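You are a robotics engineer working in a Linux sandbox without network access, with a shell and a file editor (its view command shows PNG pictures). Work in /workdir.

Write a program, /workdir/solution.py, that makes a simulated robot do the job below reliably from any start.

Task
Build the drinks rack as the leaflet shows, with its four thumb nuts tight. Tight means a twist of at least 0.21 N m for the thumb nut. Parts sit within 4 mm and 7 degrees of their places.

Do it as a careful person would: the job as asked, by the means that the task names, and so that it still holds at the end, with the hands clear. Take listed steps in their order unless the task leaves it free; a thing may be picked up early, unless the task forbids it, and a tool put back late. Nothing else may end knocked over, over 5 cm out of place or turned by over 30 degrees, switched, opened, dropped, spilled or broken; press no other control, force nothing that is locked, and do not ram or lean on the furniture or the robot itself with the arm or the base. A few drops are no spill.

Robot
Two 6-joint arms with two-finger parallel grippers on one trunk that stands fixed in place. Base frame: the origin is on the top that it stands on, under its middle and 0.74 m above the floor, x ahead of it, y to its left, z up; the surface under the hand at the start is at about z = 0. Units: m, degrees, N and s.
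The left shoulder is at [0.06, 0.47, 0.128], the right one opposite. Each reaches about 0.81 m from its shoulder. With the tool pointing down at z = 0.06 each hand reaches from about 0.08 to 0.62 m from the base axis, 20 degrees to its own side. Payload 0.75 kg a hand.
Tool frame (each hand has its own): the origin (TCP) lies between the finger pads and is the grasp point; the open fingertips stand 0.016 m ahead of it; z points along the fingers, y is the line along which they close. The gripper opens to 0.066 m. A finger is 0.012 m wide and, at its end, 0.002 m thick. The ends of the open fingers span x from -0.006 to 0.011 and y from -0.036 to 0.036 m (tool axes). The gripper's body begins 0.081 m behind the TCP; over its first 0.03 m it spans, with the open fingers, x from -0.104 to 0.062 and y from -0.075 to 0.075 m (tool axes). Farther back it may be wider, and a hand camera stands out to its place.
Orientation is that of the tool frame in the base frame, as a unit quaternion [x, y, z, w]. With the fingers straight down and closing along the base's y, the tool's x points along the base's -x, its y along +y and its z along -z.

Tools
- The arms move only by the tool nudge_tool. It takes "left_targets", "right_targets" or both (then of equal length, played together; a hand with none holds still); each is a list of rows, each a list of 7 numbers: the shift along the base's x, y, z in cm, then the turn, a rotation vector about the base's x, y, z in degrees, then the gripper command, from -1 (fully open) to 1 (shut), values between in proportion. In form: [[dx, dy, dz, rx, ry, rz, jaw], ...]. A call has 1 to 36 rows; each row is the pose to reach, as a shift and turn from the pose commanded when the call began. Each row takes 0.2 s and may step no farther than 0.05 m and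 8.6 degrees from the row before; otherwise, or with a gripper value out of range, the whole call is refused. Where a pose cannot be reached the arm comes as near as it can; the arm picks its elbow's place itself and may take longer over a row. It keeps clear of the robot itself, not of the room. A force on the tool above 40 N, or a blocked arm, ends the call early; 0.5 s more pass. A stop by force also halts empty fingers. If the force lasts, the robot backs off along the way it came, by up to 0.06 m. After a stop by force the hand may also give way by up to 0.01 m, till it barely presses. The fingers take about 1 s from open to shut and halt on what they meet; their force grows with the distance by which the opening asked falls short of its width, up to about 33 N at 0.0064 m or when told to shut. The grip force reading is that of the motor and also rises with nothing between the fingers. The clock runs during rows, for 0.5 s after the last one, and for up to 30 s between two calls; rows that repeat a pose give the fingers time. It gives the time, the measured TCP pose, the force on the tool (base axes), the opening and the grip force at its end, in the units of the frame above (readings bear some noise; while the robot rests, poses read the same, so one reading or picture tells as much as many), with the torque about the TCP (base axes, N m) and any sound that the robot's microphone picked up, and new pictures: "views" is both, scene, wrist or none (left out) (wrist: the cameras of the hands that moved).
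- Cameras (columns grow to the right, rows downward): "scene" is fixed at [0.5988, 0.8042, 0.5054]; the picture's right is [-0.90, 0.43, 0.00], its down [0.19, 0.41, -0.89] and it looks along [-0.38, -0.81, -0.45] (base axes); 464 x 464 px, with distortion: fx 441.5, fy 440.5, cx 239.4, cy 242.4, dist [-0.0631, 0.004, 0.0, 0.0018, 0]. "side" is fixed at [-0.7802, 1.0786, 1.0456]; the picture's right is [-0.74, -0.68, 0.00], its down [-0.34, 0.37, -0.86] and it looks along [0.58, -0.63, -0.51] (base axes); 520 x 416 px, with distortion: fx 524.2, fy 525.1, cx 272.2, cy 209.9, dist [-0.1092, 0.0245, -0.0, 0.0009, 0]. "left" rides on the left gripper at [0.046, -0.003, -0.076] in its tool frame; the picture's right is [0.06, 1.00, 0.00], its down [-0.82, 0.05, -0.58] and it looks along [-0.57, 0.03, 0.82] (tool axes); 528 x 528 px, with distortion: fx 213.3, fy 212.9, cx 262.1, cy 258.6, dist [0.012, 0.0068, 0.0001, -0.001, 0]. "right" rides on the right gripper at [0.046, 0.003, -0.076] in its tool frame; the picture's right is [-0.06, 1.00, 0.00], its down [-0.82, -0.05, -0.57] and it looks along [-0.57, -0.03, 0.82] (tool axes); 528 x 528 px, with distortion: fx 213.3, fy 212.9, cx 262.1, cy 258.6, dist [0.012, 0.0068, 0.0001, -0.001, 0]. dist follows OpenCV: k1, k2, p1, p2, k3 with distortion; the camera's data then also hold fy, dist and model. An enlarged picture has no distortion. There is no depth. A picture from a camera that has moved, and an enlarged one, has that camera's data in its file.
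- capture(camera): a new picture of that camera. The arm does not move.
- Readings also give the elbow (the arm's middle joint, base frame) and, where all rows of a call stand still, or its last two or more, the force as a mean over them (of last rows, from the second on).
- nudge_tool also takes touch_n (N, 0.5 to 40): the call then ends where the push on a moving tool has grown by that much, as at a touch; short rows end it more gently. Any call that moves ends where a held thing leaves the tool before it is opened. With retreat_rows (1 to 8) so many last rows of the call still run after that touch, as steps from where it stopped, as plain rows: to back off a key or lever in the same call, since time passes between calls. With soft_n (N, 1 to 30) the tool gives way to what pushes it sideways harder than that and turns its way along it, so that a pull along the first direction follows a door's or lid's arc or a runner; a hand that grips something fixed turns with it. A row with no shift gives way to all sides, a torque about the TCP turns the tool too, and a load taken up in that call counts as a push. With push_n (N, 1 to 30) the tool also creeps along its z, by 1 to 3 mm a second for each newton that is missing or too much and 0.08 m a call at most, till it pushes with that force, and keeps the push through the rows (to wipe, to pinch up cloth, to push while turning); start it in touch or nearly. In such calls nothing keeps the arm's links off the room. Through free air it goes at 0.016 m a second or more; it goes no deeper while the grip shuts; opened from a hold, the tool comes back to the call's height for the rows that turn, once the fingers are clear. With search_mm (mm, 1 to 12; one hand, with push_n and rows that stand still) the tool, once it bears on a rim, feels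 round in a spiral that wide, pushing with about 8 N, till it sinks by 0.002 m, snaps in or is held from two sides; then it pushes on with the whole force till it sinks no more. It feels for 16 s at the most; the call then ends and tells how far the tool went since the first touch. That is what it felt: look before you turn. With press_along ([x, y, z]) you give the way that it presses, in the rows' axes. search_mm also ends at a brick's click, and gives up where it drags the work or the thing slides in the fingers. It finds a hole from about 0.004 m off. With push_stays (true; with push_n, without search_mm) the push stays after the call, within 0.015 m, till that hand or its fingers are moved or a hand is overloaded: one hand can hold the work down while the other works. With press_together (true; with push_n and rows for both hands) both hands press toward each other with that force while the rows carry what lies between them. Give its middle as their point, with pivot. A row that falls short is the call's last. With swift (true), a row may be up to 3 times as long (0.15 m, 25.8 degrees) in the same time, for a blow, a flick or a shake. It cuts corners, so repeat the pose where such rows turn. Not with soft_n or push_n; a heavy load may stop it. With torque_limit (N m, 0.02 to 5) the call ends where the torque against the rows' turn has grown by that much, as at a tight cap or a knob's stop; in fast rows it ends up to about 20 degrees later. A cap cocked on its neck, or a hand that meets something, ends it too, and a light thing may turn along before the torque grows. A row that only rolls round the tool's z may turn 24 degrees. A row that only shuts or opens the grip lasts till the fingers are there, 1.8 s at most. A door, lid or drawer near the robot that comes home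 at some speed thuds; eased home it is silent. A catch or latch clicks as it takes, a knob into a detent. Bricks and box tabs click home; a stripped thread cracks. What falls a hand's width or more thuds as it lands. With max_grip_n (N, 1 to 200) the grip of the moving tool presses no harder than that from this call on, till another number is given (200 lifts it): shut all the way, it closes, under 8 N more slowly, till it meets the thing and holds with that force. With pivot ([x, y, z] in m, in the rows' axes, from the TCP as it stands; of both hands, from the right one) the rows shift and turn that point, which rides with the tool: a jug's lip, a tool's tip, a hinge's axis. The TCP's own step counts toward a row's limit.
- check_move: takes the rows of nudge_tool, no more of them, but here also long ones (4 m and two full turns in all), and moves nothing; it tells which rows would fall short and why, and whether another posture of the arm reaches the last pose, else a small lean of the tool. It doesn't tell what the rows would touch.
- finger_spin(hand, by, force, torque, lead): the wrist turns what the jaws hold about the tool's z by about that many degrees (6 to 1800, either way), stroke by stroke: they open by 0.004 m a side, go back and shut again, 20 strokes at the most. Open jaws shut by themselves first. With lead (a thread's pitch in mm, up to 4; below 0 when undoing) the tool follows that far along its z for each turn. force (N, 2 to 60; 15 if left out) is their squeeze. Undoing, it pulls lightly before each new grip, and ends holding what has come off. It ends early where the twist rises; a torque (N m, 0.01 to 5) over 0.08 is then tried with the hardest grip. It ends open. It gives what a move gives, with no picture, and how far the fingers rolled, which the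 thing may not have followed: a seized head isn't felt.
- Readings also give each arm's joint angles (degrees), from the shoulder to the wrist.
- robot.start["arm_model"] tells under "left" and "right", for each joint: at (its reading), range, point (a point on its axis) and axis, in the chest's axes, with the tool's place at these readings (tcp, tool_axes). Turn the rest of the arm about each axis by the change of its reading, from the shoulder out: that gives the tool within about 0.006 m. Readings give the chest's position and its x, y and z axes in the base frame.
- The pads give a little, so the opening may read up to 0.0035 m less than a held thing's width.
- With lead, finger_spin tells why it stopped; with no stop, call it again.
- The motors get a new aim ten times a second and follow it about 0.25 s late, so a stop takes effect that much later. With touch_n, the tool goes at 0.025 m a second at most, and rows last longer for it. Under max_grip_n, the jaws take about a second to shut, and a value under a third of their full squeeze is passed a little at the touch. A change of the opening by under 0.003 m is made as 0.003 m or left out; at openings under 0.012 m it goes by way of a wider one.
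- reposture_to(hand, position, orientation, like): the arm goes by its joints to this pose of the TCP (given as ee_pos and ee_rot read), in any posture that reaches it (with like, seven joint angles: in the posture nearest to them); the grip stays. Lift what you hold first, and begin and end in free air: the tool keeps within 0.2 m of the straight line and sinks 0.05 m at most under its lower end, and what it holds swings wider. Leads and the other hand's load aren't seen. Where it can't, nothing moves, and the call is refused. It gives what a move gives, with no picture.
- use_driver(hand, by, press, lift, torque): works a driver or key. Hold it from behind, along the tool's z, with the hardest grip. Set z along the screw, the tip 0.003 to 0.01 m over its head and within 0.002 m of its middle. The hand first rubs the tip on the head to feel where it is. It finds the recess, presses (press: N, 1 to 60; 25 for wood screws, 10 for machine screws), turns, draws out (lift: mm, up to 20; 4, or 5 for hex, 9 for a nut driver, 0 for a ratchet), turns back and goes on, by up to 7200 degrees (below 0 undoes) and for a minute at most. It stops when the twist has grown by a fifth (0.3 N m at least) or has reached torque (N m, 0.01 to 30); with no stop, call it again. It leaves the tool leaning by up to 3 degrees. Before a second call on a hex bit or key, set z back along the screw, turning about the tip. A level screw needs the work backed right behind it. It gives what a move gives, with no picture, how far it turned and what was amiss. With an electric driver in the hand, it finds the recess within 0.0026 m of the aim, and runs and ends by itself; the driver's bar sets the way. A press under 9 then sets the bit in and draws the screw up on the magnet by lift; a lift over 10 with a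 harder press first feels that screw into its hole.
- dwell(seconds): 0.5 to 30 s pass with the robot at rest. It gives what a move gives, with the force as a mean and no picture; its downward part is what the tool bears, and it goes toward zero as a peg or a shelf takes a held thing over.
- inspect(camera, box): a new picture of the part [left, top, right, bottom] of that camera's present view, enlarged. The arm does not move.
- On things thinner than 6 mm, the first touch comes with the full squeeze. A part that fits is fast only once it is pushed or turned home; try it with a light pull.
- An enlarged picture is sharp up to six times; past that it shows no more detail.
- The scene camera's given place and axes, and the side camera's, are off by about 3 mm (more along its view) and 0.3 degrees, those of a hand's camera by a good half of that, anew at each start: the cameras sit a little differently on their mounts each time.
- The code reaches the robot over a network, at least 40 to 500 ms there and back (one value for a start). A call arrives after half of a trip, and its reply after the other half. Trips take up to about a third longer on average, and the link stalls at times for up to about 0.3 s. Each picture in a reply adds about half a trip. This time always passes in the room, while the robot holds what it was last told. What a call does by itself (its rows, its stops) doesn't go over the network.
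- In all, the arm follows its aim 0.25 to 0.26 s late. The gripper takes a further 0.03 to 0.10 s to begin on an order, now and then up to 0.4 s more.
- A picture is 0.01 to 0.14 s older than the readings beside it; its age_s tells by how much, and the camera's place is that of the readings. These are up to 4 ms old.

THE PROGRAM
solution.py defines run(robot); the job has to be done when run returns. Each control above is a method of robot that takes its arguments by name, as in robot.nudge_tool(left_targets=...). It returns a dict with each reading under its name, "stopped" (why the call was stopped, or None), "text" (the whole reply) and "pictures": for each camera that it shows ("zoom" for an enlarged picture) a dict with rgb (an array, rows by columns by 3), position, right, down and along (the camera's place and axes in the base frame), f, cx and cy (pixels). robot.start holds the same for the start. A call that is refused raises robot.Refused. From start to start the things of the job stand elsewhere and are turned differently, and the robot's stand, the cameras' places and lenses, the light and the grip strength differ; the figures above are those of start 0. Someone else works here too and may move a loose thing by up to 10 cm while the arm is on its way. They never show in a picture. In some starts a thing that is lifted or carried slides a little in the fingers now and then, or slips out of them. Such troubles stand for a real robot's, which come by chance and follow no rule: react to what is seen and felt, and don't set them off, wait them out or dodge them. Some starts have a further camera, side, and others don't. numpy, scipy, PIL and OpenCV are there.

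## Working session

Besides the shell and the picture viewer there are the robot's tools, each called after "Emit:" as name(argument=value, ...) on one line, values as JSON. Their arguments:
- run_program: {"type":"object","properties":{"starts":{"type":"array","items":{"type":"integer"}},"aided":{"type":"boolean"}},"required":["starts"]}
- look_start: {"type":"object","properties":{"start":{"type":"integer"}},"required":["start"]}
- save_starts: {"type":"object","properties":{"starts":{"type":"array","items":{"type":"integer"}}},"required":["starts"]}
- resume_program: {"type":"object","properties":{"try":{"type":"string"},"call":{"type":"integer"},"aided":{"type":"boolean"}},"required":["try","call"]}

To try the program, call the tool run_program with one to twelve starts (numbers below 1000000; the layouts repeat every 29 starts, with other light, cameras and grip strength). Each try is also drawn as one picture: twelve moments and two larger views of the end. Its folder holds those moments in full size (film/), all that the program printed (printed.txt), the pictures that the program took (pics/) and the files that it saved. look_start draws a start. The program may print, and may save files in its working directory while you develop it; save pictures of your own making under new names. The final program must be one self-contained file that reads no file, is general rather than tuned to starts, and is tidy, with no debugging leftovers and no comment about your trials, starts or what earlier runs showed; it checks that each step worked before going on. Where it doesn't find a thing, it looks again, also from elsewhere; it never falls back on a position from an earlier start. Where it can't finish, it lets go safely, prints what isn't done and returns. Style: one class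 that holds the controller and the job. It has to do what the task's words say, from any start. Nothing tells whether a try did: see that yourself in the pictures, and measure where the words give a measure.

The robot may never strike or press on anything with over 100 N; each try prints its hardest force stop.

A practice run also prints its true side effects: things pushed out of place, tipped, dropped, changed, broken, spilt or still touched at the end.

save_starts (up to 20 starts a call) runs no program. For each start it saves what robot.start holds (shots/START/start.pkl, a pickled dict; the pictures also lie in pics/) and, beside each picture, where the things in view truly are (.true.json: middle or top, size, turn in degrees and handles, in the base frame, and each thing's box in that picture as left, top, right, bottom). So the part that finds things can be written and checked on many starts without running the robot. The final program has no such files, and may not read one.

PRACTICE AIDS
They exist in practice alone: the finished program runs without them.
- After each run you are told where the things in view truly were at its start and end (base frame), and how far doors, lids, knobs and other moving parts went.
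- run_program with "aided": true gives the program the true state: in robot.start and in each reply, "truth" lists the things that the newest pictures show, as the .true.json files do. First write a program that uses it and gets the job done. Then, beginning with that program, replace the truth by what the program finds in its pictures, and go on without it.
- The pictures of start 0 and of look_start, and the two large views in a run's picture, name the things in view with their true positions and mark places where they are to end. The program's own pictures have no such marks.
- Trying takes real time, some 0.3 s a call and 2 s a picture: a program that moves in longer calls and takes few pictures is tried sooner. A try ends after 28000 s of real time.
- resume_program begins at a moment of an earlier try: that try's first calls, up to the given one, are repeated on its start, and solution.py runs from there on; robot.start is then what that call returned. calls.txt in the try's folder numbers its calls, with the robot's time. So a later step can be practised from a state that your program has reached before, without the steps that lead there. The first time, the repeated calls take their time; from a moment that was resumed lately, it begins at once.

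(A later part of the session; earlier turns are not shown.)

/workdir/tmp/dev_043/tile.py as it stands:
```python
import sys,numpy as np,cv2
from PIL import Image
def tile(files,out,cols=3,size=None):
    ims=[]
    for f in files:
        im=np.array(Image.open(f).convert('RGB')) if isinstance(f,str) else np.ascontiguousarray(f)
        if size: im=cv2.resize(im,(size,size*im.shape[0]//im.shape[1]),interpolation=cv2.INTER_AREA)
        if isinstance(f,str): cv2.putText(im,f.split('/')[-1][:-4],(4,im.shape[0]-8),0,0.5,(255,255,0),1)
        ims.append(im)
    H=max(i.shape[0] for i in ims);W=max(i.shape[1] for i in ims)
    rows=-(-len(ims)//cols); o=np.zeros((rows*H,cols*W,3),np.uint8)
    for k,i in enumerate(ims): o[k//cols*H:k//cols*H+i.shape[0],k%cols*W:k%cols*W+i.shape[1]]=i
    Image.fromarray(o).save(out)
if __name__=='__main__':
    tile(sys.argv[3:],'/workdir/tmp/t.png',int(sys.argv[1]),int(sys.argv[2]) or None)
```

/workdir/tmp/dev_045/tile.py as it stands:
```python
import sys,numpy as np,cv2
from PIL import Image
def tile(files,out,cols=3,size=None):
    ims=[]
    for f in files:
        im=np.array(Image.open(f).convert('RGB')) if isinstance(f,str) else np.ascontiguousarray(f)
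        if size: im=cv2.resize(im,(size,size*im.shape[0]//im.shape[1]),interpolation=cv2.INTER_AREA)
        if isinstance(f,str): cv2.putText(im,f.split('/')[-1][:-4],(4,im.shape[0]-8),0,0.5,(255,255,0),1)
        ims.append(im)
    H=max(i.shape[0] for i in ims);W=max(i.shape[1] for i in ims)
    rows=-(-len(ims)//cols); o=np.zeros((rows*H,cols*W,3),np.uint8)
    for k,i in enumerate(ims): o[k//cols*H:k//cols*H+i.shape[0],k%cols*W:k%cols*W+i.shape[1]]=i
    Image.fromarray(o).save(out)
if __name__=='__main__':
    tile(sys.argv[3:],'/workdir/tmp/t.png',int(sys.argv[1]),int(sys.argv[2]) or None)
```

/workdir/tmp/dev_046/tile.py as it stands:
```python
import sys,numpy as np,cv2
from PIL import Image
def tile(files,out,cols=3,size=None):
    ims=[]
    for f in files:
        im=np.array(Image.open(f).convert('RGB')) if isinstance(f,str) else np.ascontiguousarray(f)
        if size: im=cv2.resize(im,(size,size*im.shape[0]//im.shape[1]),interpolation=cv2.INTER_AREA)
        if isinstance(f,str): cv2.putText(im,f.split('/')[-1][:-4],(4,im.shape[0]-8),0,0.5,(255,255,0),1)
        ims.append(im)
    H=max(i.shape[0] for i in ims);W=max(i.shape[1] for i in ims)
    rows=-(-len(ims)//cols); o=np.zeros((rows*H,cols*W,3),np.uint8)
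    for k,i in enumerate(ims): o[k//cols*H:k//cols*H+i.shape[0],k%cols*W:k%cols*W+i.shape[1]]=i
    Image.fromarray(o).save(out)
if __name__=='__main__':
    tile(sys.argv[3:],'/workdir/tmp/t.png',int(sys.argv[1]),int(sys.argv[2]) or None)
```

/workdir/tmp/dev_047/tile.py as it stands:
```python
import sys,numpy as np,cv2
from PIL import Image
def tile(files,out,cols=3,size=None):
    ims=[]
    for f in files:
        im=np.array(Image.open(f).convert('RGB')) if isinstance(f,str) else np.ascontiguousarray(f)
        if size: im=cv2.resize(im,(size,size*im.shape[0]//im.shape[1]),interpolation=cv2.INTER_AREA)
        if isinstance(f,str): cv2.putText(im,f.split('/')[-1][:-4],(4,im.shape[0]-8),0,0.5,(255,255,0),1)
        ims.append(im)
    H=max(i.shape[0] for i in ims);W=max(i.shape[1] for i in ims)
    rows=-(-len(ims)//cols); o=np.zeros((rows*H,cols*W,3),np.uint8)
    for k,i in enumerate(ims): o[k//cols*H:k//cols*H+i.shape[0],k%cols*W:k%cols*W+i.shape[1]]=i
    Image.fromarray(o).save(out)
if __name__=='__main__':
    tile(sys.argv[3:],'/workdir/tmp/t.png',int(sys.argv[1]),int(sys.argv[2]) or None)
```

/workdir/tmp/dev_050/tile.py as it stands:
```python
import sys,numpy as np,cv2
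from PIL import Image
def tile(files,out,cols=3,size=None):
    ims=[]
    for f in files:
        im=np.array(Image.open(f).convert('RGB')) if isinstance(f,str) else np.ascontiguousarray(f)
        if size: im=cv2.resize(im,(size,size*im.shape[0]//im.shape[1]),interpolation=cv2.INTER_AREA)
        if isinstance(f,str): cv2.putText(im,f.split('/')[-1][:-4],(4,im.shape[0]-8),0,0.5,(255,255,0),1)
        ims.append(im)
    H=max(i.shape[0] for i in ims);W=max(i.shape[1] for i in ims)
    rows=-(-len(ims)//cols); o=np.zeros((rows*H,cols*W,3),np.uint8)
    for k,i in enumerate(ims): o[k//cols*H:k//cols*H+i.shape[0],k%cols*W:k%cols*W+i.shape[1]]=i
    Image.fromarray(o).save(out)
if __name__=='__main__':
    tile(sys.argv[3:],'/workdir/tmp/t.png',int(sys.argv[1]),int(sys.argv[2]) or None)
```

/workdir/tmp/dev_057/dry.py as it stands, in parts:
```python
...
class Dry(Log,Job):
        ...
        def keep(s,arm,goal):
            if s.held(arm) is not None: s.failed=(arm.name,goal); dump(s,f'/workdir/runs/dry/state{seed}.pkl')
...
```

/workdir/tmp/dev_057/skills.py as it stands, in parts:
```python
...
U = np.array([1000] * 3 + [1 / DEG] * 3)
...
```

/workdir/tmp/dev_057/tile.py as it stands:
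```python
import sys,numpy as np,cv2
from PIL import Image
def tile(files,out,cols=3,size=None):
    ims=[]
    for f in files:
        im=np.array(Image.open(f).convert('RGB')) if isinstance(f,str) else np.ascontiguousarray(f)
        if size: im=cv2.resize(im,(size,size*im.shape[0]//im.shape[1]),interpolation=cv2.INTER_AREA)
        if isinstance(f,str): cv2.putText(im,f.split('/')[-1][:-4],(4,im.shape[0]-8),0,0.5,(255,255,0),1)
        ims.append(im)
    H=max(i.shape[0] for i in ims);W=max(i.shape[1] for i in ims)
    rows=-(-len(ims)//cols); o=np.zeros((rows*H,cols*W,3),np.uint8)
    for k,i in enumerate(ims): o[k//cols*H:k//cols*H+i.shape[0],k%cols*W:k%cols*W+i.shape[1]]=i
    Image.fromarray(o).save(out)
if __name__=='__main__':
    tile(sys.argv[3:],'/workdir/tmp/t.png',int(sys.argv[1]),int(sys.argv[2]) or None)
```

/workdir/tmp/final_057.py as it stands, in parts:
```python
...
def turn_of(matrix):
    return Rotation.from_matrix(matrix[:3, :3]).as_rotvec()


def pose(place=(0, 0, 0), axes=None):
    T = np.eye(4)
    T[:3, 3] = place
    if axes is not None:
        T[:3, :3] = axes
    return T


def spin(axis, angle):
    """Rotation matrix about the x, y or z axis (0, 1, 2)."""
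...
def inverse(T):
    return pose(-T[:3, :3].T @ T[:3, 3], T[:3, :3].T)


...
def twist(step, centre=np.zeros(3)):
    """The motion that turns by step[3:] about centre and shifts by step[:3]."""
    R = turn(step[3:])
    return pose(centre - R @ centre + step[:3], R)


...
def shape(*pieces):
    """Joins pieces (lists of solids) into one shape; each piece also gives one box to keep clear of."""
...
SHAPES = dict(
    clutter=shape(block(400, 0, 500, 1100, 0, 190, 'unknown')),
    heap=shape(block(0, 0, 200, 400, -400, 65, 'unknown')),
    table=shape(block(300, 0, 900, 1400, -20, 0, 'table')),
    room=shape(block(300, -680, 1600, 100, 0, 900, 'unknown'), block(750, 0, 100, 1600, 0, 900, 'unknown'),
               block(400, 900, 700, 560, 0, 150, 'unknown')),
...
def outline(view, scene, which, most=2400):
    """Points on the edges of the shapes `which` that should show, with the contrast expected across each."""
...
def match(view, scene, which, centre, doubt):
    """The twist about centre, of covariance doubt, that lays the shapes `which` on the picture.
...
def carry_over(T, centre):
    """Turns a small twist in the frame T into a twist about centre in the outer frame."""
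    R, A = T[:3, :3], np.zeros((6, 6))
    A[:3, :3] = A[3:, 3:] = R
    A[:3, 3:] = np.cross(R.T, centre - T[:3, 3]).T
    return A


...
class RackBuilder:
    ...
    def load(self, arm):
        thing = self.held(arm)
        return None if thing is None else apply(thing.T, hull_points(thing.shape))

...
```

```bash
cd /workdir && cat > tmp/lean2.py <<'E'
import sys,json,glob,importlib.util,numpy as np,cv2
from PIL import Image
spec=importlib.util.spec_from_file_location('S','/workdir/tmp/final_057.py'); S=importlib.util.module_from_spec(spec); spec.loader.exec_module(S)
from types import SimpleNamespace as R
MM,DEG=S.MM,S.DEG
def run(name,bx,by,n,which):
    fs=sorted(glob.glob(f'/workdir/runs/{name}/pics/*_zoom.json'),key=lambda f:int(f.split('/')[-1].split('_')[0]))[-n:]
    for f in fs:
        j=json.load(open(f)); rgb=np.array(Image.open(f[:-5]+'.png').convert('RGB'))
        C=S.pose(j['position'],np.c_[j['right'],j['down'],j['along']]); U,_,V=np.linalg.svd(C[:3,:3]); C[:3,:3]=U@V
        v=R(f=j['f'],centre=np.array([j['cx'],j['cy']]),size=np.array(rgb.shape[1::-1]),up=C[2,:3],image=cv2.GaussianBlur(rgb.astype(np.float32),(0,0),.6)+8)
        D=S.inverse(C)@S.pose((bx,by,.153+.001))
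        parts=[('deck',np.eye(4)),('sign',S.pose(np.array([64,0,18])*MM))]+[('divider',S.pose(np.r_[a,18]*MM)) for a in S.DIVIDER_SLOTS]+[('nut',S.pose(np.r_[a,18]*MM)) for a in S.CORNERS]
        sc=lambda D,P:[(S.SHAPES[k],D@T) for k,T in P]
        try:
            if len(S.outline(v,sc(D,parts),[0]).points)<60: continue
        except Exception: continue
        for dv in ([8*MM]*3+[3*DEG]*3,[3*MM]*3+[1*DEG]*3):
            m=S.match(v,sc(D,parts),[0,4,5,6,7],np.zeros(3),np.diag(dv)**2); D=S.twist(m.step)@D
        if m.score<.45: continue
        out=''
        for k in which:
            ax=1 if k==1 else 0; best=None
            if len(S.outline(v,sc(D,parts),[k]).points)<60: out+=' '*34; continue
            for lean in (-6,0,6):
                T=parts[k][1]@S.pose(axes=S.spin(ax,lean*DEG)); P=list(parts); P[k]=(parts[k][0],T)
                c=(D@T)[:3,3]; A=S.carry_over(D@T,c)
                dv=[.4*MM,.7*MM,.1*MM,.1*DEG,3*DEG,.3*DEG] if k==1 else [.7*MM,.4*MM,.1*MM,3*DEG,.1*DEG,.3*DEG]
                mm=S.match(v,sc(D,P),[k],c,A@np.diag(dv)**2@A.T)
                T2=S.inverse(parts[k][1])@S.inverse(D)@S.twist(mm.step,c)@D@T
                if best is None or mm.score>best[0]: best=(mm.score,mm.count,S.turn_of(T2)[ax]/DEG)
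            out+=(' | %-7s s %.2f n %3d lean %5.1f'%(parts[k][0],*best)) if best[0]>.7 else ' '*34
        if out.strip(): print(name[-3:],f.split('/')[-1][:4],'deck %.2f'%m.score,out)
if __name__=='__main__':
    run(sys.argv[1],float(sys.argv[2]),float(sys.argv[3]),int(sys.argv[4]),[1,2,3])
E
(python3 tmp/lean2.py 057_start236 .360 -.015 110 > tmp/l236.txt &  python3 tmp/lean2.py 057_start238 .310 -.064 130 > tmp/l238.txt; wait); cat tmp/l236.txt tmp/l238.txt
```

```text
236 1197 deck 0.58  | sign    s 0.73 n 294 lean   1.0                                                                    
236 1199 deck 0.64  | sign    s 0.75 n 226 lean   2.4                                                                    
236 1209 deck 0.65  | sign    s 0.80 n  64 lean  -1.1                                                                    
236 1210 deck 0.80  | sign    s 0.71 n 285 lean  -0.6                                                                    
236 1211 deck 0.61  | sign    s 0.81 n  59 lean  -1.6                                                                    
236 1215 deck 0.83  | sign    s 1.00 n 264 lean  -6.0                                                                    
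236 1232 deck 0.82  | sign    s 0.76 n 233 lean  -6.2                                                                    
236 1236 deck 0.81  | sign    s 0.76 n 234 lean  -6.2                                                                    
236 1252 deck 0.76  | sign    s 0.83 n 231 lean  -6.3 | divider s 0.71 n 124 lean   1.3                                  
236 1257 deck 0.89  | sign    s 0.71 n 276 lean  -6.3 | divider s 0.95 n 147 lean  -0.5                                  
236 1272 deck 0.78  | sign    s 0.99 n 260 lean  -6.1                                                                    
236 1276 deck 0.80  | sign    s 0.98 n 263 lean  -6.1                                                                    
236 1293 deck 0.79  | sign    s 0.98 n 264 lean  -6.2 | divider s 0.71 n 196 lean   0.2                                  
236 1298 deck 0.74  | sign    s 1.00 n 209 lean  -6.1 | divider s 0.82 n 153 lean   0.5 | divider s 0.76 n 168 lean  -0.2
236 1315 deck 0.80  | sign    s 0.84 n  74 lean  -6.0 | divider s 0.82 n 123 lean   1.0                                  
236 1319 deck 0.82  | sign    s 0.81 n  77 lean  -5.7 | divider s 0.85 n 124 lean   0.7                                  
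236 1327 deck 0.72                                    | divider s 0.80 n 124 lean   0.6                                  
236 1332 deck 0.64                                    | divider s 0.84 n  61 lean   0.6                                  
236 1348 deck 0.51                                                                      | divider s 0.87 n 123 lean   1.9
236 1349 deck 0.74                                    | divider s 0.98 n 115 lean  -0.3                                  
236 1352 deck 0.59                                                                      | divider s 0.95 n 125 lean  -0.4
236 1353 deck 0.74                                    | divider s 0.97 n 115 lean  -0.3                                  
236 1362 deck 0.65                                    | divider s 0.96 n 115 lean  -0.3                                  
236 1368 deck 0.75  | sign    s 0.95 n  38 lean  13.1 | divider s 0.99 n 115 lean  -0.3                                  
236 1385 deck 0.71  | sign    s 1.00 n 106 lean  -6.1                                   | divider s 0.96 n 115 lean  -0.3
236 1389 deck 0.72  | sign    s 1.00 n 109 lean  -6.0                                   | divider s 0.95 n 115 lean  -0.2
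236 1397 deck 0.60                                                                      | divider s 0.97 n 115 lean  -0.4
236 1402 deck 0.61                                                                      | divider s 0.97 n 115 lean  -0.6
236 1405 deck 0.62  | sign    s 0.98 n 248 lean  -2.6                                                                    
236 1406 deck 0.80  | sign    s 0.84 n 148 lean  -5.4                                                                    
236 1409 deck 0.66  | sign    s 0.96 n 301 lean  -6.0 | divider s 0.78 n 153 lean  -0.6                                  
236 1410 deck 0.65  | sign    s 0.98 n 249 lean  -6.0 | divider s 0.84 n 188 lean  -0.5 | divider s 0.98 n  65 lean   5.3
236 1412 deck 0.50                                    | divider s 0.92 n  86 lean  -1.2                                  
238 1232 deck 0.68                                                                      | divider s 0.78 n 143 lean   3.9
238 1234 deck 0.62  | sign    s 0.72 n 258 lean   1.0                                                                    
238 1236 deck 0.65                                                                      | divider s 0.76 n 141 lean   4.8
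238 1238 deck 0.62                                                                      | divider s 0.88 n  92 lean   4.5
238 1255 deck 0.83  | sign    s 0.97 n 270 lean  -3.8                                                                    
238 1275 deck 0.73  | sign    s 0.80 n 268 lean  -3.4                                                                    
238 1283 deck 0.73  | sign    s 0.83 n 244 lean  -3.5                                                                    
238 1288 deck 0.75  | sign    s 0.94 n 304 lean  -3.5                                                                    
238 1303 deck 0.78  | sign    s 0.89 n 247 lean  -3.5                                                                    
238 1308 deck 0.77  | sign    s 0.89 n 256 lean  -3.6                                                                    
238 1315 deck 0.61                                                                      | divider s 0.74 n 169 lean  -1.6
238 1316 deck 0.79  | sign    s 0.89 n 253 lean  -3.6                                                                    
238 1321 deck 0.77  | sign    s 0.92 n 200 lean  -3.4                                   | divider s 0.81 n 166 lean  -0.4
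238 1372 deck 0.63                                                                      | divider s 0.91 n 128 lean  -0.4
238 1373 deck 0.66  | sign    s 0.77 n 200 lean  -4.3 | divider s 0.75 n 124 lean  -0.5                                  
238 1377 deck 0.65                                                                      | divider s 0.90 n 128 lean  -0.3
238 1378 deck 0.65  | sign    s 0.78 n 200 lean  -4.1 | divider s 0.77 n 124 lean  -0.5                                  
238 1379 deck 0.54                                    | divider s 0.81 n  37 lean  -2.8                                  
238 1386 deck 0.52                                    | divider s 0.74 n 124 lean  -0.5                                  
238 1391 deck 0.63  | sign    s 0.95 n 109 lean  -4.3 | divider s 0.72 n  99 lean  -0.4 | divider s 0.82 n  84 lean  -1.3
238 1454 deck 0.64  | sign    s 0.95 n  76 lean  -6.7                                   | divider s 0.76 n 112 lean  -0.5
238 1458 deck 0.67  | sign    s 0.99 n  78 lean  -6.7                                   | divider s 0.72 n 112 lean  -0.7
238 1466 deck 0.57                                                                      | divider s 0.84 n 112 lean  -0.7
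238 1474 deck 0.73  | sign    s 0.95 n 267 lean  -6.9 | divider s 0.70 n 127 lean   1.2 | divider s 0.88 n 122 lean  -0.2
238 1475 deck 0.61  | sign    s 0.82 n 145 lean  -6.0                                                                    
238 1477 deck 0.49  | sign    s 0.84 n 206 lean  -7.6 | divider s 0.82 n 106 lean  -4.2                                  
238 1478 deck 0.66  | sign    s 0.96 n 230 lean  -6.6                                                                    
238 1480 deck 0.45  | sign    s 0.71 n 303 lean  -8.2 | divider s 0.72 n  69 lean   9.7 | divider s 0.81 n 155 lean   1.0
238 1483 deck 0.65                                    | divider s 0.72 n 116 lean   0.3                                  
```

```bash
cd /workdir && sed -n '/    def line_up/,/    def hand_over/p' dev/skills.py | head -90; sed -n '/    def surroundings/,/    def wrist_torque/p' dev/skills.py
```

```text
    def line_up(self, arm, T, back, point, within=.7 * MM, turned=.8 * DEG, short=np.inf):
        """Nears T from the side of back in short steps, so that no joint turns round, until it ends in line."""
        for attempt in range(3):
            for distance in (.015, .010, .005, 0)[attempt == 0:]:
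                self.glide(arm, pose(distance * back) @ T)
            miss = self.miss(arm, self.eased(arm, T), point)
            self.log('  lined up', miss * U)
            if (np.linalg.norm(np.cross(miss[:3], back)) < within and np.linalg.norm(miss[3:]) < turned
                    and abs(miss[:3] @ back) < short):
                return

    def set_fingers(self, arm, opening):
        arm.opening = float(np.clip(opening, 0, FULL_OPEN))
        self.play(arm, [self.resting_aim(arm) if arm.rest is None else arm.rest] * 6)

    # ------------------------------------------------------------ looking

    def go_and_see(self, arm, targets, distance, tilts=(0, 20, 40), liking=lambda sight: 0):
        """Takes a free hand to where its camera sees some things or points best, from a direction that is liked."""
        centre = np.mean([(t if isinstance(t, np.ndarray) else self.corners(t)).mean(0) for t in targets], 0)
        room, choices = self.obstacles(arm), []
        for yaw, tilt, away in product(range(0, 360, 20), tilts, distance * np.array([1, 1.3, 1.65, 2.1])):
            axes = pointing(yaw * DEG, tilt * DEG)
            T = pose(centre - axes @ (away * SIGHT + arm.mount[:3, 3]), axes)
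            q = self.posture(arm, T, 3 * DEG)
            if q is not None and self.clearance(arm, q, room, FULL_OPEN) > .03:
                sight = np.mean([self.seen(arm, T, target) for target in targets]) + liking(axes @ SIGHT)
                choices.append((1.3 * sight - away - .3 * (away > 2 * distance) - .02 * np.abs(q - arm.q).sum(), q))
        for _, q in sorted(choices, key=lambda choice: -choice[0])[:3]:
            arm.opening = FULL_OPEN
            if (corners := self.route(arm, q, [.022])) is not None:
                self.travel(arm, q, corners)
                return True
        return False

    def watch(self, arm, thing, *more, earlier=()):
        """Takes a free hand to where it sees a thing from the side: before its face, or else unlike earlier cameras."""
        corners = self.corners(thing)
        face = self.where(thing)[:3, FACES[thing.kind]] if thing.kind in FACES else np.zeros(3)
        used = [unit(corners.mean(0) - camera[:3, 3]) for camera in earlier]

        def liking(sight):
            facing = sight @ face if thing.kind == 'sign' else abs(sight @ face)
            return (.2 if used else .8) * facing - 3 * sum(max(sight @ way - .75, 0) for way in used)

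        return self.go_and_see(arm, [thing, *more], .12 + .45 * np.ptp(corners, axis=0).max(), (12, 25, 38, 50), liking)

    def nearest_arm(self, point):
        return self.left if point[1] > 0 else self.right

    def seek(self, thing):
        """Looks for a lost thing in or on the place that it was bound for, and round where it came down."""
        errand, last = thing.errand, thing.last[:3, 3]
        arm = self.nearest_arm(last)
        if (thing.fallen and errand is not None and errand.parent is not None
                and np.hypot(*((self.where(errand.parent) @ errand.slot)[:3, 3] - last)[:2]) < .05):
            axis, angle = (0, 13) if thing.kind in TAG_COLOURS else (0, 4) if thing.kind == 'sign' else (1, 8)
            more = [(-1, 0)] if thing.kind == 'nut' else [(1, 2), (1, -2)] * (thing.kind in TAG_COLOURS)
            guesses = [raised(errand.slot, share * DEPTH[thing.kind]) @ pose(axes=spin(axis, tilt * angle * DEG))
                       for share, tilt in [(1, 0), (0, 0), (.5, 1), (.5, -1), *more]]
            for eye in (arm, self.other(arm)):
                self.believe(thing, guesses[0], doubts(4, 2.5, 3, 3), errand.parent)
                self.park(self.other(eye))
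                if self.watch(eye, thing):
                    if self.measure(self.photograph(eye, self.corners(thing), .04), thing, guesses[1:], least=.65):
                        self.log('check', thing)
                        return
            thing.T = thing.parent = None
        radius, steep, views = .09, .3, ((arm, self.floor(last), .25), (arm, 0, .34))
        if thing is self.deck:
            radius, steep, views = .17, .8, ((arm, 0, .4), (self.other(arm), 0, .4))
        for eye, level, distance in views:
            ring = np.array([(*last[:2], level) + spin(2, a) @ (radius, 0, .01) for a in np.arange(8) * np.pi / 4])
            if thing.T is None:
                self.park(self.other(eye))
                if self.go_and_see(eye, [ring], distance, liking=lambda sight: -steep * sight[2]):
                    self.scan(eye)

    def scan(self, arm):
        """Looks round from where the hand is, and follows up any sign of a fallen part."""
        view = self.look_round(arm)
        fallen = {thing.kind: thing for thing in self.everything if thing.T is None and thing.fallen}
        for thing, clue in [(thing, self.clues(view, thing)) for thing in fallen.values()]:
            if not self.hunt(thing, [clue]):
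                thing.T = None

    def hunt(self, thing, clues):
        """Adds pictures from other sides until they agree on a fallen part's pose and its edges show there."""
        eye, fewest = None, 160 if thing.kind == 'post' else 40
        while True:
    def surroundings(self, parent, slot):
        """Points round a place on the rack."""
        if np.abs(slot[:2, 3]).max() < MM:
            return apply(self.where(parent), np.array([(*at, z) for at in CORNERS for z in (46, 90, 130)]) * MM)
        ticks = (-.05, 0, .05)
        return apply(self.where(parent), np.clip(slot[:3, 3] + list(product(ticks, ticks, (.008,))),
                                                 parent.shape.low, parent.shape.high))

    def take_aim(self, eye, arm, thing, parent, near):
        """Measures a held thing and the part of the rack that it goes into."""
        if parent is not None and thing is not self.deck:
            self.track(self.photograph(arm, near, .03), parent)
        if eye is arm:
            if not self.gauge(arm, thing) and thing.kind == 'post' and parent is not None:
                self.trace_post(arm, thing)
            return
        view = self.photograph(eye, np.r_[near, self.corners(thing)], .02)
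        self.track(view, parent)
        for post in self.things:
            if thing is self.deck and post.kind == 'post':
                self.measure(view, post)
        self.gauge(arm, thing, view)
        self.measure(self.photograph(arm, self.corners(thing), .02), thing)
        self.log('  in hand 2', untwist(thing.T @ arm.grip.T, PAD) * U)

    # ------------------------------------------------------------ handling

    def locate(self, arm, thing):
        """Measures a thing that is about to be taken; drops it from what is known if it isn't there."""
        leaning = np.abs(self.where(thing)[2, :3]).max() < .99
        self.loosen(thing, doubts(2.5, 1.5, 4, 4) if leaning else
                    doubts(2.5, .2, .3, 4) if thing.parent is None else doubts(.4, .1, .3, .3))
        view = self.photograph(arm, self.corners(thing), .03)
        if thing.parent is not None:
            self.track(view, thing.parent)
        if not self.measure(view, thing, least=.45 if leaning else .5):
            self.lose(thing, fallen=self.where(thing)[2, 2] < .99 or self.where(thing)[2, 3] > .006)
            raise RuntimeError(f'the {name_of(thing)} is not where it was')
        self.log('check', thing)

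    def approach(self, arm, thing, grip):
        """A clear posture short of a grip, from which the thing is looked at."""
        T, room, best = self.where(thing) @ grip.T, self.obstacles(arm, both=False), (-np.inf, None)
        for back in STAND_OFFS:
            above = self.eased(arm, T @ pose(np.array(back) * MM))
            if above is not None and best[0] < 4 * MM:
                q = self.posture(arm, above)
                best = max(best, (self.clearance(arm, q, room, FULL_OPEN), q), key=lambda entry: entry[0])
        return best[1]

    def move_aside(self, thing):
        """Takes a part for which there is no plan to a free spot, held in whatever way it can be, if any."""
        pinch = self.pinch(thing)
        if pinch is None:
            return False
        arm, grip = pinch.arm, pinch.grip
        self.log('PINCH', thing.kind, arm.name, grip.tilt, round(grip.width, 3), round(pinch.cost, 1), pinch.place[:3, 3])
        self.park(self.other(arm))
        arm.opening, arm.grip = FULL_OPEN, grip
        self.travel(arm, self.approach(arm, thing, grip))
        self.locate(arm, thing)
        here, arm.opening = self.where(thing), pinch.opening
        for back in (.03, .015, .007, 0):
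            self.glide(arm, here @ grip.T @ pose((0, 0, -back)), free=False)
        self.set_fingers(arm, 0)
        self.log('  pinched', arm.width, self.miss(arm, here @ grip.T, PAD) * U)
        grip.width = max(arm.width + MM, 5 * MM)
        if not self.holds(arm):
            raise RuntimeError(f'the fingers missed the {name_of(thing)}')
        to_tool, here = inverse(self.where(arm)), here @ grip.settling
        self.believe(thing, to_tool @ here, doubts(2, .5, 1, 10), arm, to_tool @ pose(here[:3, 3]))
        thing.origin, thing.errand = (None, here), None
        self.glide(arm, raised(self.where(arm), .04), free=False)
        self.put(arm, thing, None, pinch.place)
        return True

    def take(self, arm, thing, grip):
        """Closes the fingers on a thing, which may be in the other hand. Gives the tool's pose."""
        arm.opening, arm.grip = FULL_OPEN, grip
        self.travel(arm, self.approach(arm, thing, grip))
        if thing.parent is self.other(arm):
            self.measure(self.photograph(arm, self.corners(thing), .03), thing, least=.7)
            T, arm.opening = self.where(thing) @ grip.T, min(grip.width + .018, FULL_OPEN)
        else:
            self.locate(arm, thing)
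            T = self.where(thing) @ grip.T
            arm.opening = self.fits(arm, T, grip, self.obstacles(arm, [thing], both=False)) or grip.width + .01
        self.glide(arm, T @ pose((0, 0, -.028)))
        if thing.parent is None:
            self.locate(arm, thing)
            T = self.where(thing) @ grip.T
        self.line_up(arm, T @ pose((0, 0, -.006)), -T[:3, 2], PAD, within=1.2 * MM, turned=1.5 * DEG)
        self.glide(arm, T, free=False)
        self.set_fingers(arm, 0)
        self.log('  gripped', arm.width, arm.squeeze, self.miss(arm, T, PAD) * U)
        if not self.holds(arm):
            raise RuntimeError(f'the fingers missed the {name_of(thing)}')
        off = untwist(inverse(self.where(arm)) @ T, PAD) * [1, 0, 1, 0, 1, 0]
        self.believe(thing, twist(off, PAD) @ inverse(grip.T), GRIPPED, arm, pose(PAD))
        return T

    def pick(self, arm, thing, grip):
        parent = thing.parent
        T = self.take(arm, thing, grip)
        thing.origin = parent, inverse(self.where(parent)) @ T @ inverse(grip.T)
        self.glide(arm, raised(T, DEPTH[thing.kind]), .006, free=False)
        self.glide(arm, raised(T, DEPTH[thing.kind] + .025), .012, free=False)
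        if thing.kind not in ('divider', 'sign'):
            self.gauge(arm, thing)

    def hand_over(self, thing, plan):
        """Passes a held thing to the other hand, which takes it by its usual grip."""
        giver, taker = plan.take.arm, plan.put.arm
        self.travel(giver, self.posture(giver, plan.meeting @ plan.take.grip.T))
        self.gauge(giver, thing)
        if self.watch(taker, thing):
            view = self.photograph(taker, self.corners(thing), .03)
            self.gauge(giver, thing, view)
            believed = thing.T
            if thing.kind in ('sign', 'post', 'nut') and self.orient(view, thing):
                thing.origin = thing.origin[0], thing.origin[1] @ inverse(believed) @ thing.T
                raise RuntimeError(f'the {name_of(thing)} is the other way round')
        self.take(taker, thing, plan.put.grip)
        thing.origin = thing.errand.parent, thing.errand.slot
        self.let_go(giver)
        self.park(giver)

    def let_go(self, arm):
        self.set_fingers(arm, max(arm.opening, arm.width + .013))
        self.glide(arm, self.where(arm) @ pose((0, 0, -.03)), free=False)
        self.glide(arm, self.where(arm) @ pose((0, 0, -.035)), .015, free=False)

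    def lower(self, arm, thing):
        """Takes a held thing that has nowhere to go straight down to what lies below, to be left there."""
        room, load = self.obstacles(arm), self.load(arm)
        postures = (self.posture(arm, raised(self.where(arm), -depth)) for depth in np.arange(.004, .5, .004))
        path = takewhile(lambda q: q is not None and self.clearance(arm, q, room, arm.width, load) > -MM, postures)
        self.follow(arm, [arm.q, *path], free=False)
        self.lose(thing, fallen=True)

    def end_on(self, arm, hover):
        """A way that brings the deck lengthwise over the posts, where a fall would leave it face up; or None."""
        along = self.base.T[:3, 1]
        offset = along @ (self.where(arm) - hover)[:3, 3]
        path = self.line(arm, pose(np.sign(offset) * .35 * along) @ hover, hover, .045) if abs(offset) > .2 else None
        room, load = self.obstacles(arm), self.load(arm)
        if path is None or any(self.clearance(arm, q, room, arm.width, load) < .006 for q in path):
            return None
        corners = self.route(arm, path[0])
        self.log('END ON', corners is not None)
        return corners and corners + path[1:]

    def put(self, arm, thing, parent, slot):
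        """Sets a held thing into its slot on parent, or down on the table, and lets go of it."""
        depth, eye, drift = DEPTH[thing.kind], arm, np.zeros(3)
        near = None if parent is None else self.surroundings(parent, slot)
        fine = (.4 * MM, .2 * DEG) if thing is self.deck else (.7 * MM, 1 * DEG)

        def tool(height):
            return pose(drift + height * UP) @ self.where(parent) @ slot @ inverse(thing.T)

        def miss():
            return self.miss(arm, tool(0), thing.T[:3, 3])

        def short():
            feet = np.c_[CORNERS, [FLOOR] * 4] * MM if thing is self.deck else np.zeros((1, 3))
            return max(self.miss(arm, tool(0), point)[2] for point in apply(thing.T, feet))

        hover = self.eased(arm, tool(depth + .028))
        if hover is None:
            raise RuntimeError('a place is out of reach')
        corners = self.end_on(arm, hover) if thing is self.deck and parent is not None else None
        self.travel(arm, self.posture(arm, hover), corners)
        for attempt in range(8 if thing.kind == 'nut' else 5):
            if eye is arm and parent is not None and (thing.kind in FACES or attempt == 2):
                if self.watch(self.other(arm), thing, near):
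                    eye = self.other(arm)
            if attempt in (2, 4) and parent is not None:
                self.loosen(self.base, doubts(2, 0, 0, .5))
                self.track(self.photograph(eye), parent)
            self.take_aim(eye, arm, thing, parent, near)
            if eye is not arm:
                self.glide(arm, tool(depth + .018))
                self.take_aim(eye, arm, thing, parent, near)
            if parent is not None:
                self.line_up(arm, tool(depth + .004), UP, thing.T[:3, 3], *fine)
            for push in (None, -5 * UP):
                self.glide(arm, tool(max(depth - .007, 0)), .004, free=False, push=push)
                self.log('  entered', miss() * U, self.reply[arm.name + '_ft_force'])
                if miss()[2] < depth - .003:
                    self.glide(arm, tool(0), .005, push=-4 * UP)
                    self.log('  seated', miss() * U, self.reply[arm.name + '_ft_force'])
                    break
            self.take_aim(eye, arm, thing, parent, near)
            self.log('  short', miss() * U)
            tipped = thing.kind == 'nut' and parent is not None and np.linalg.norm(miss()[3:5]) > 5 * DEG
            if short() < (.009 if thing is self.deck else .003) and not tipped:
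                break
            if thing.kind == 'nut':
                drift = spin(2, attempt * 144 * DEG)[0] * (1.5 if attempt < 5 else .7) * MM
            else:
                drift = np.clip(drift + miss()[:3], -1.5 * MM, 1.5 * MM) * [1, 1, 0] * (attempt % 2 == 0)
            self.glide(arm, raised(self.where(arm), .03) if tipped else tool(depth + .028), free=False)
            if tipped:
                raise RuntimeError('the nut has tipped in the fingers')
        else:
            raise RuntimeError(f'the {name_of(thing)} does not go in')
        self.believe(thing, slot, SEATED, parent)
        self.let_go(arm)
        self.confirm(thing, None if eye is arm and thing.kind in FACES else eye)

    @staticmethod
    def sits(thing, slot):
        off = untwist(inverse(slot) @ thing.T, middle_of(thing))
        return (max(np.hypot(*off[:2]), off[2]) < 3.2 * MM
                and np.linalg.norm(off[3:5] if thing.kind == 'nut' else off[3:]) < 6 * DEG)

    def confirm(self, thing, eye=None):
        """Makes sure that a thing sits where it is believed to; looks from elsewhere before it says otherwise."""
        parent, slot, seen = thing.parent, thing.T, None
        nearest = self.nearest_arm(self.where(thing)[:3, 3])
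        for attempt, eye in list(enumerate((eye, nearest, self.other(nearest))))[eye is None:]:
            self.believe(thing, slot, SEATED, parent)
            if attempt:
                self.park(self.other(eye))
                if not self.watch(eye, thing):
                    continue
            view = self.photograph(eye, self.corners(thing), .03)
            if parent is not None:
                self.track(view, parent)
            if self.measure(view, thing, [raised(slot, .005)] * (thing.kind in FACES)):
                seen = thing.T
                self.log('check', thing)
                self.log('  placed', untwist(inverse(slot) @ thing.T, middle_of(thing)) * U)
                if parent is None or self.sits(thing, slot):
                    return
        if seen is None:
            self.lose(thing, fallen=True)
        else:
            self.believe(thing, seen, SEATED, parent)
        raise RuntimeError(f'the {name_of(thing)} does not sit in its place')

    # ------------------------------------------------------------ nuts

    def roll(self, arm, angle, step=6 * DEG, **options):
        """Turns the wrist until it reads angle, nodding so that a gripped nut stays in place. False if stopped."""
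        aim, nod = arm.rest if arm.aim is None else arm.aim, OFF_AXIS / HAND * (arm.opening == 0)
        arm.rest = np.r_[arm.rest[:5], angle]
        angles = np.linspace(arm.q[5], angle, int(abs(angle - arm.q[5]) / step) + 2)[1:]
        aims = [np.r_[aim[:4], aim[4] + nod * (np.cos(aim[5]) - np.cos(a)), a] for a in angles]
        return self.play(arm, aims, **options)

    def wrist_torque(self, arm):
```

```bash
cd /workdir && python3 dev/tile.py 4 330 runs/057_start236/pics/{1209,1210,1211,1215}_zoom.png $(ls runs/057_start238/pics/12[45]?_zoom.png | tail -4) && cp tmp/t.png tmp/sg.png; python3 - <<'E'
import re,glob,numpy as np
for d in sorted(glob.glob('/workdir/runs/04[3-8]_*/out.txt')):
    L=[re.sub(r'^\s*[\d.]+ ','',l.rstrip()) for l in open(d)]
    on=False; keep=[]
    for l in L:
        if 'PLAN' in l: 
            on=' sign ' in l
            if on: plan=l
        elif on and re.search(r'short|placed|seated',l): keep.append(re.sub(r'\s+',' ',l))
    if keep: print(d.split('/')[-2],re.sub(r'\s+',' ',plan)[:90]); [print('     ',k) for k in keep[-3:]]
E
```

```text
044_start101 #1165 PLAN sign right right tilt 30 0.005 2.0 False [ 412.36 -339.44 7.98] [430.69 -14.39 
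      #1193 seated [ 0.4 0.03 0.07 0.05 -0.71 0.3 ] [2.2, 3.1, 11.0]
      #1196 short [-0.29 -0.78 -0.37 -0.42 -1.05 0. ]
      #1200 placed [-0.43 0.03 0.08 -0.39 -1.67 -0.7 ]
044_start102 #1091 PLAN sign right right tilt 10 0.005 0.4 False [ 357.75 -386.74 8.03] [374.27 -60.14 
      #1123 seated [ 0.6 -0.79 1.07 -0.27 -0.16 -0.21] [0.9, 1.8, -0.8]
      #1126 short [ 0.27 -0.35 1.19 -0.16 -0.03 -0.1 ]
      #1130 placed [-0.27 -0.19 -0.13 0.04 -1.01 0.11]
044_start104 #1050 PLAN sign right right tilt 30 0.005 1.8 False [ 402.72 -341.8 8.01] [421.94 -17.23 1
      #1074 seated [ 0.57 -1.07 -0.89 -0.19 -0.24 0. ] [5.4, 6.9, 3.6]
      #1077 short [-0.25 -0.51 -0.41 -0.08 -0.06 -0.01]
      #1081 placed [ 0.06 -0.35 -0.2 -0.08 -0.98 -0.16]
044_start107 #1264 PLAN sign right right tilt 30 0.005 1.4 False [424.02 -12.19 171.84] [423.42 -11.87 
      #1308 placed [-0.36 0.83 1.41 -1.27 -0.19 -0.21]
      #1309 placed [ 0.82 -0.96 0.3 1.25 2.91 -0.76]
      #1310 placed [ 0.44 -1.64 1.16 -0.27 0.19 0.35]
047_start109 #1143 PLAN sign right right tilt 20 0.005 1.0 False [ 352.06 -341.46 8.03] [371.57 -16.33 
      #1171 seated [ 0.99 -0.21 -0.29 -0.01 -0.52 0.1 ] [-1.8, -0.6, 8.6]
      #1174 short [ 0.17 -0.12 -0.2 -0.09 -0.47 0.03]
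      #1178 placed [ 2.34 0.52 0.8 -0.49 2.42 -0.88]
047_start110 #1096 PLAN sign right right tilt 30 0.005 1.9 False [ 405.46 -334.43 7.99] [418.94 -9.49 1
      #1121 seated [ 1.27 0.3 -0.62 0.34 -0.41 -0.06] [0.8, 4.1, 7.0]
      #1124 short [ 0.22 -0.52 -0.4 -0.06 -0.35 -0.01]
      #1128 placed [ 0.27 -0.4 -0.27 -0.02 -0.17 0.01]
047_start111 #1074 PLAN sign right right tilt 10 0.005 0.4 False [ 355.98 -384.3 8.04] [369.3 -58.83 17
      #1098 seated [-0.75 -0.61 -0.07 0.06 -0.06 0.25] [3.2, 5.6, 2.7]
      #1101 short [ 0.2 -0.5 -0. 0.17 -0.15 0.21]
      #1105 placed [ 0.04 -0.45 -0.18 0.09 0.22 0.32]
047_start112 #1077 PLAN sign right right tilt 20 0.005 1.0 False [ 396.58 -400.9 8.03] [417.65 -75.69 1
      #1105 seated [ 0.77 -1.22 -0.5 -0.35 -0.48 -0.01] [2.7, 3.2, 8.8]
      #1108 short [ 0.47 -0.6 -0.37 -0.16 -0.46 0.03]
      #1112 placed [ 0.23 -0.39 -0.23 0.08 -0.08 0.27]
047_start113 #1123 PLAN sign right right tilt 10 0.005 0.4 False [ 362.24 -385.22 8.05] [378.21 -59.36 
      #1147 seated [ 0.01 0.05 -0.11 0.21 -0.34 0.09] [5.1, 6.6, 4.7]
      #1150 short [-0.1 -0.4 -0.08 0.09 -0.4 -0.02]
      #1154 placed [-0.22 -0.37 -0.07 0.17 -0.33 0.12]
047_start114 #1042 PLAN sign right right tilt 30 0.005 1.9 False [ 409.7 -341.23 8.01] [429.06 -17.6 17
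      #1070 seated [ 0.55 -1.28 0.66 -0.62 -0.59 0.09] [4.0, 3.5, 2.9]
      #1073 short [ 0.28 -0.47 0.6 -0.64 -0.61 0.02]
      #1077 placed [ 0.27 -0.25 -0.25 -0.02 -0.04 -0.13]
047_start115 #1072 PLAN sign right right tilt 10 0.005 0.4 False [ 353.55 -394.96 7.99] [374.95 -70.19 
      #1096 seated [ 0.85 -0.89 -0.24 -0.22 -0.35 -0.06] [2.4, 3.9, 2.2]
      #1099 short [ 0.52 -0.07 -0.24 -0.06 -0.21 -0.16]
      #1103 placed [ 0.09 -0.08 -0.17 0.15 -0.23 0.13]
047_start116 #1119 PLAN sign right right tilt 20 0.005 1.0 False [ 400.76 -390.81 8.04] [419.13 -64.47 
      #1147 seated [-0.24 -0.36 0.19 -0.31 -0.49 0.38] [3.7, 5.9, 3.5]
      #1150 short [ 0.75 -0.38 -0.18 -0.05 -0.62 0.16]
      #1154 placed [-1.89 -0.1 1.71 0.57 -2.73 1.12]
047_start117 #1169 PLAN sign right right tilt 30 0.005 1.9 False [ 400.85 -343.04 8.01] [420.74 -18.04 
      #1193 seated [-0.05 0.24 0.46 -0.21 -1.2 0.22] [3.1, 4.4, 4.8]
      #1196 short [ 0.58 -0.61 0.08 -0.17 -1.3 0.3 ]
      #1200 placed [ 0.47 -0.42 -0.36 -0.01 0.34 -0.05]
048_start118 #1289 PLAN sign right right tilt 30 0.005 1.9 False [ 410.42 -336.91 8.04] [426.74 -10.31 
      #1313 seated [ 0.2 -0.02 0.22 0.06 -0.72 0.07] [1.6, 4.3, 3.7]
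      #1316 short [ 0.38 -0.54 -0.31 -0.06 -0.8 0.02]
      #1320 placed [-2.65 -0.56 -1.05 0.08 -4.72 0.11]
048_start119 #1088 PLAN sign right right tilt 10 0.005 0.4 False [ 360.65 -387.94 8. ] [379.99 -60.59 1
      #1112 seated [-0.24 -0.41 -0.04 -0.12 -0.15 -0.1 ] [0.6, 3.7, -0.5]
      #1115 short [-0.11 -0.37 -0.16 0.01 -0.06 -0.12]
      #1119 placed [-0.11 -0.39 -0.11 0.11 0.07 0.07]
048_start120 #1111 PLAN sign right right tilt 30 0.005 1.8 False [ 398.68 -339.96 8.01] [418.53 -14.77 
      #1135 seated [ 0.64 -0.85 0.23 0.02 -0.42 0.12] [3.8, 5.6, 2.4]
      #1138 short [-0.13 -0.41 -0.22 -0.13 -0.51 0.2 ]
      #1142 placed [ 0.23 -0.31 -0.25 -0.05 -0.07 -0.05]
048_start121 #1155 PLAN sign right right tilt 30 0.005 1.9 False [ 406.15 -341.76 8.03] [423.17 -15.77 
      #1187 seated [-0.18 -1.21 0.64 -0.55 -0.59 0.25] [0.7, 1.4, 2.5]
      #1190 short [ 0.43 -0.37 -0.18 -0.1 -0.57 0.04]
      #1194 placed [ 0.32 -0.39 -0.13 -0.02 -0.26 0.01]
048_start122 #1128 PLAN sign right right tilt 10 0.005 0.4 False [ 346.79 -396.66 8.05] [369.99 -70.98 
      #1152 seated [-0.48 -0.87 -0.4 0.16 -0.43 0.04] [4.5, 5.7, 5.4]
      #1155 short [ 0.17 -0.36 -0.33 0.08 -0.63 0.01]
      #1159 placed [ 0. -0.37 -0.25 0.17 -0.49 0.21]
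048_start123 #1129 PLAN sign right right tilt 30 0.005 1.9 False [ 409.66 -334.22 8.03] [425.83 -7.38 1
      #1153 seated [ 0.06 -0.77 0.08 -0.36 -0.71 0.02] [2.4, 5.2, 3.0]
      #1156 short [-0.04 -0.58 -0.12 -0.23 -0.69 -0.12]
      #1160 placed [ 0.23 -0.38 -0.19 -0.01 -0.44 -0.12]
048_start124 #1052 PLAN sign right right tilt 30 0.005 1.9 False [ 412.86 -341.05 8.03] [432.1 -15.34 1
      #1076 seated [-0.18 1.11 0.06 0.43 -0.35 0.17] [1.7, 1.9, 8.5]
      #1079 short [ 0.4 0.3 -0.37 -0.08 -0.29 -0.07]
      #1083 placed [ 0.1 0.29 -0.16 -0.07 -0.41 -0.13]
048_start125 #1119 PLAN sign right right tilt 30 0.005 1.8 False [ 404.93 -336.46 8.03] [421.58 -10.91 
      #1143 seated [-0.57 0.12 -0.29 -0.02 -0.11 -0.08] [-1.7, 0.3, 5.4]
      #1146 short [-0.43 -0.51 -0.31 -0.02 -0.17 -0.05]
      #1150 placed [ 0.05 -0.45 -0.27 0.03 0. -0.04]
048_start126 #1174 PLAN sign right right tilt 30 0.005 2.0 False [ 412.4 -334.97 8.05] [429.82 -10.76 1
      #1198 seated [-0.36 0.3 -0.03 0.03 -0.42 0.21] [0.7, 2.7, 9.5]
      #1201 short [ 0.52 -0.49 -0.14 -0.12 -0.66 -0.07]
      #1205 placed [ 0.21 -0.48 -0.33 0.05 0.2 0.21]
048_start127 #1162 PLAN sign right right tilt 10 0.005 0.4 False [ 361.15 -389.13 8.01] [377.52 -63.51 
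      #1186 seated [ 0.81 -0.23 0.22 0.13 -0.37 -0.09] [3.4, 5.0, 0.3]
      #1189 short [-0.17 -0.49 -0.18 0.1 -0.3 -0.09]
      #1193 placed [ 2.48 -0.41 0.55 0.21 3.33 0.43]
048_start128 #1212 PLAN sign right right tilt 30 0.005 1.8 False [ 405.76 -341.24 7.99] [425.43 -16.43 
      #1244 seated [ 0.22 0.68 -0.07 0.02 -0.38 0.23] [3.4, 3.8, 7.8]
      #1247 short [ 0.8 0.46 -0.1 0.1 -0.38 0.22]
      #1251 placed [ 0.58 0.47 -0.19 -0. -0. -0.06]
048_start137 #1146 PLAN sign right right tilt 20 0.005 1.0 False [ 405.01 -390.27 7.97] [423.66 -66.71 
      #1170 seated [ 0.42 -0.32 0.13 -0.36 -0.35 0.33] [5.3, 5.3, 2.4]
      #1173 short [ 0.28 -0.54 0.27 -0.14 -0.57 0.17]
      #1177 placed [-0.27 0.99 0.09 -0.51 -0.56 -0.96]
```

View /workdir/tmp/sg.png

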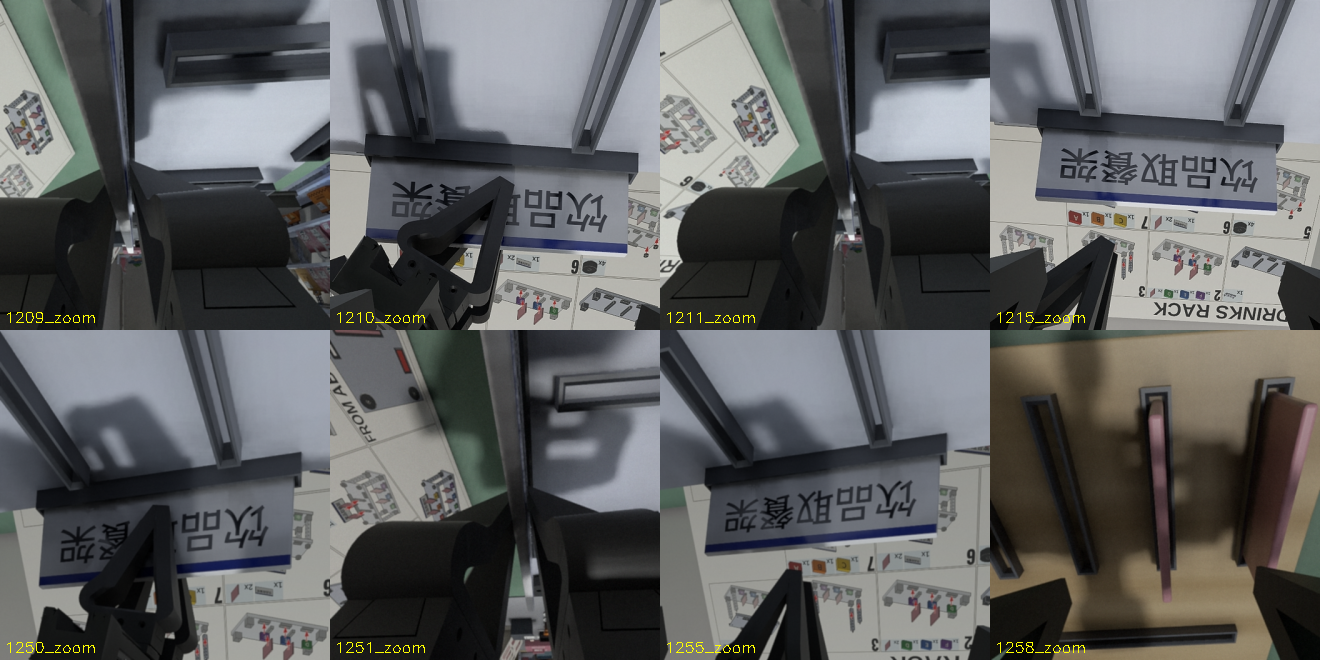

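```bash
cd /workdir && for s in 229 236; do echo == $s; grep -n reposture runs/057_start$s/calls.txt; for n in $(grep reposture runs/057_start$s/calls.txt | awk '$1>10{print $1}'); do sed -n "$((n-10)),$((n+1))p" runs/057_start$s/calls.txt | tr '\n' ';'; echo; done; done; python3 - <<'E'
import glob
for run,pics in (('057_start236',(1209,1210,1211,1215)),('057_start238',(1250,1251,1255))):
    calls=[int(l.split()[0]) for l in open(f'/workdir/runs/{run}/calls.txt') if l.rstrip().endswith('inspect')]
    files=sorted(int(f.split('/')[-1].split('_')[0]) for f in glob.glob(f'/workdir/runs/{run}/pics/*_zoom.png'))
    m=dict(zip(files,calls)); print(run,len(calls),len(files),[(p,m[p]) for p in pics])
    L=open(f'/workdir/runs/{run}/calls.txt').read().splitlines(); print(L[m[pics[-1]]-12:m[pics[-1]]+1])
E
```

```text
== 229
1:1 0.9 s reposture_to
3:3 6.3 s reposture_to
827:827 1429.4 s reposture_to
1040:1040 1815.1 s reposture_to
817 1411.2 s nudge_tool;818 1413.3 s nudge_tool;819 1414.5 s nudge_tool;820 1415.7 s nudge_tool;821 1416.0 s inspect;822 1421.0 s nudge_tool;823 1422.8 s dwell;824 1425.0 s nudge_tool;825 1426.6 s nudge_tool;826 1428.1 s nudge_tool;827 1429.4 s reposture_to;828 1431.2 s nudge_tool;
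1030 1795.5 s nudge_tool;1031 1802.2 s nudge_tool;1032 1802.5 s inspect;1033 1804.7 s nudge_tool;1034 1805.0 s inspect;1035 1806.3 s nudge_tool;1036 1808.1 s dwell;1037 1810.3 s nudge_tool;1038 1812.0 s nudge_tool;1039 1813.5 s nudge_tool;1040 1815.1 s reposture_to;1041 1818.0 s nudge_tool;
== 236
1:1 1.0 s reposture_to
3:3 5.5 s reposture_to
947:947 1699.4 s reposture_to
937 1685.3 s nudge_tool;938 1685.7 s inspect;939 1688.0 s nudge_tool;940 1688.3 s inspect;941 1689.7 s nudge_tool;942 1690.7 s nudge_tool;943 1692.5 s dwell;944 1694.8 s nudge_tool;945 1696.5 s nudge_tool;946 1697.9 s nudge_tool;947 1699.4 s reposture_to;948 1702.1 s nudge_tool;
057_start236 292 292 [(1209, 1140), (1210, 1141), (1211, 1142), (1215, 1146)]
['1135 2066.9 s nudge_tool', '1136 2067.9 s nudge_tool', '1137 2068.9 s nudge_tool', '1138 2070.4 s nudge_tool', '1139 2072.2 s nudge_tool', '1140 2072.5 s inspect', '1141 2073.6 s inspect', '1142 2074.5 s inspect', '1143 2076.7 s nudge_tool', '1144 2078.3 s nudge_tool', '1145 2079.8 s nudge_tool', '1146 2080.1 s inspect', '1147 2087.1 s nudge_tool']
057_start238 308 308 [(1250, 1184), (1251, 1185), (1255, 1189)]
['1178 1747.6 s nudge_tool', '1179 1748.4 s nudge_tool', '1180 1749.3 s nudge_tool', '1181 1750.7 s nudge_tool', '1182 1752.3 s nudge_tool', '1183 1752.3 s inspect', '1184 1752.9 s inspect', '1185 1753.3 s inspect', '1186 1755.2 s nudge_tool', '1187 1756.5 s nudge_tool', '1188 1757.7 s nudge_tool', '1189 1757.8 s inspect', '1190 1763.8 s nudge_tool']
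```

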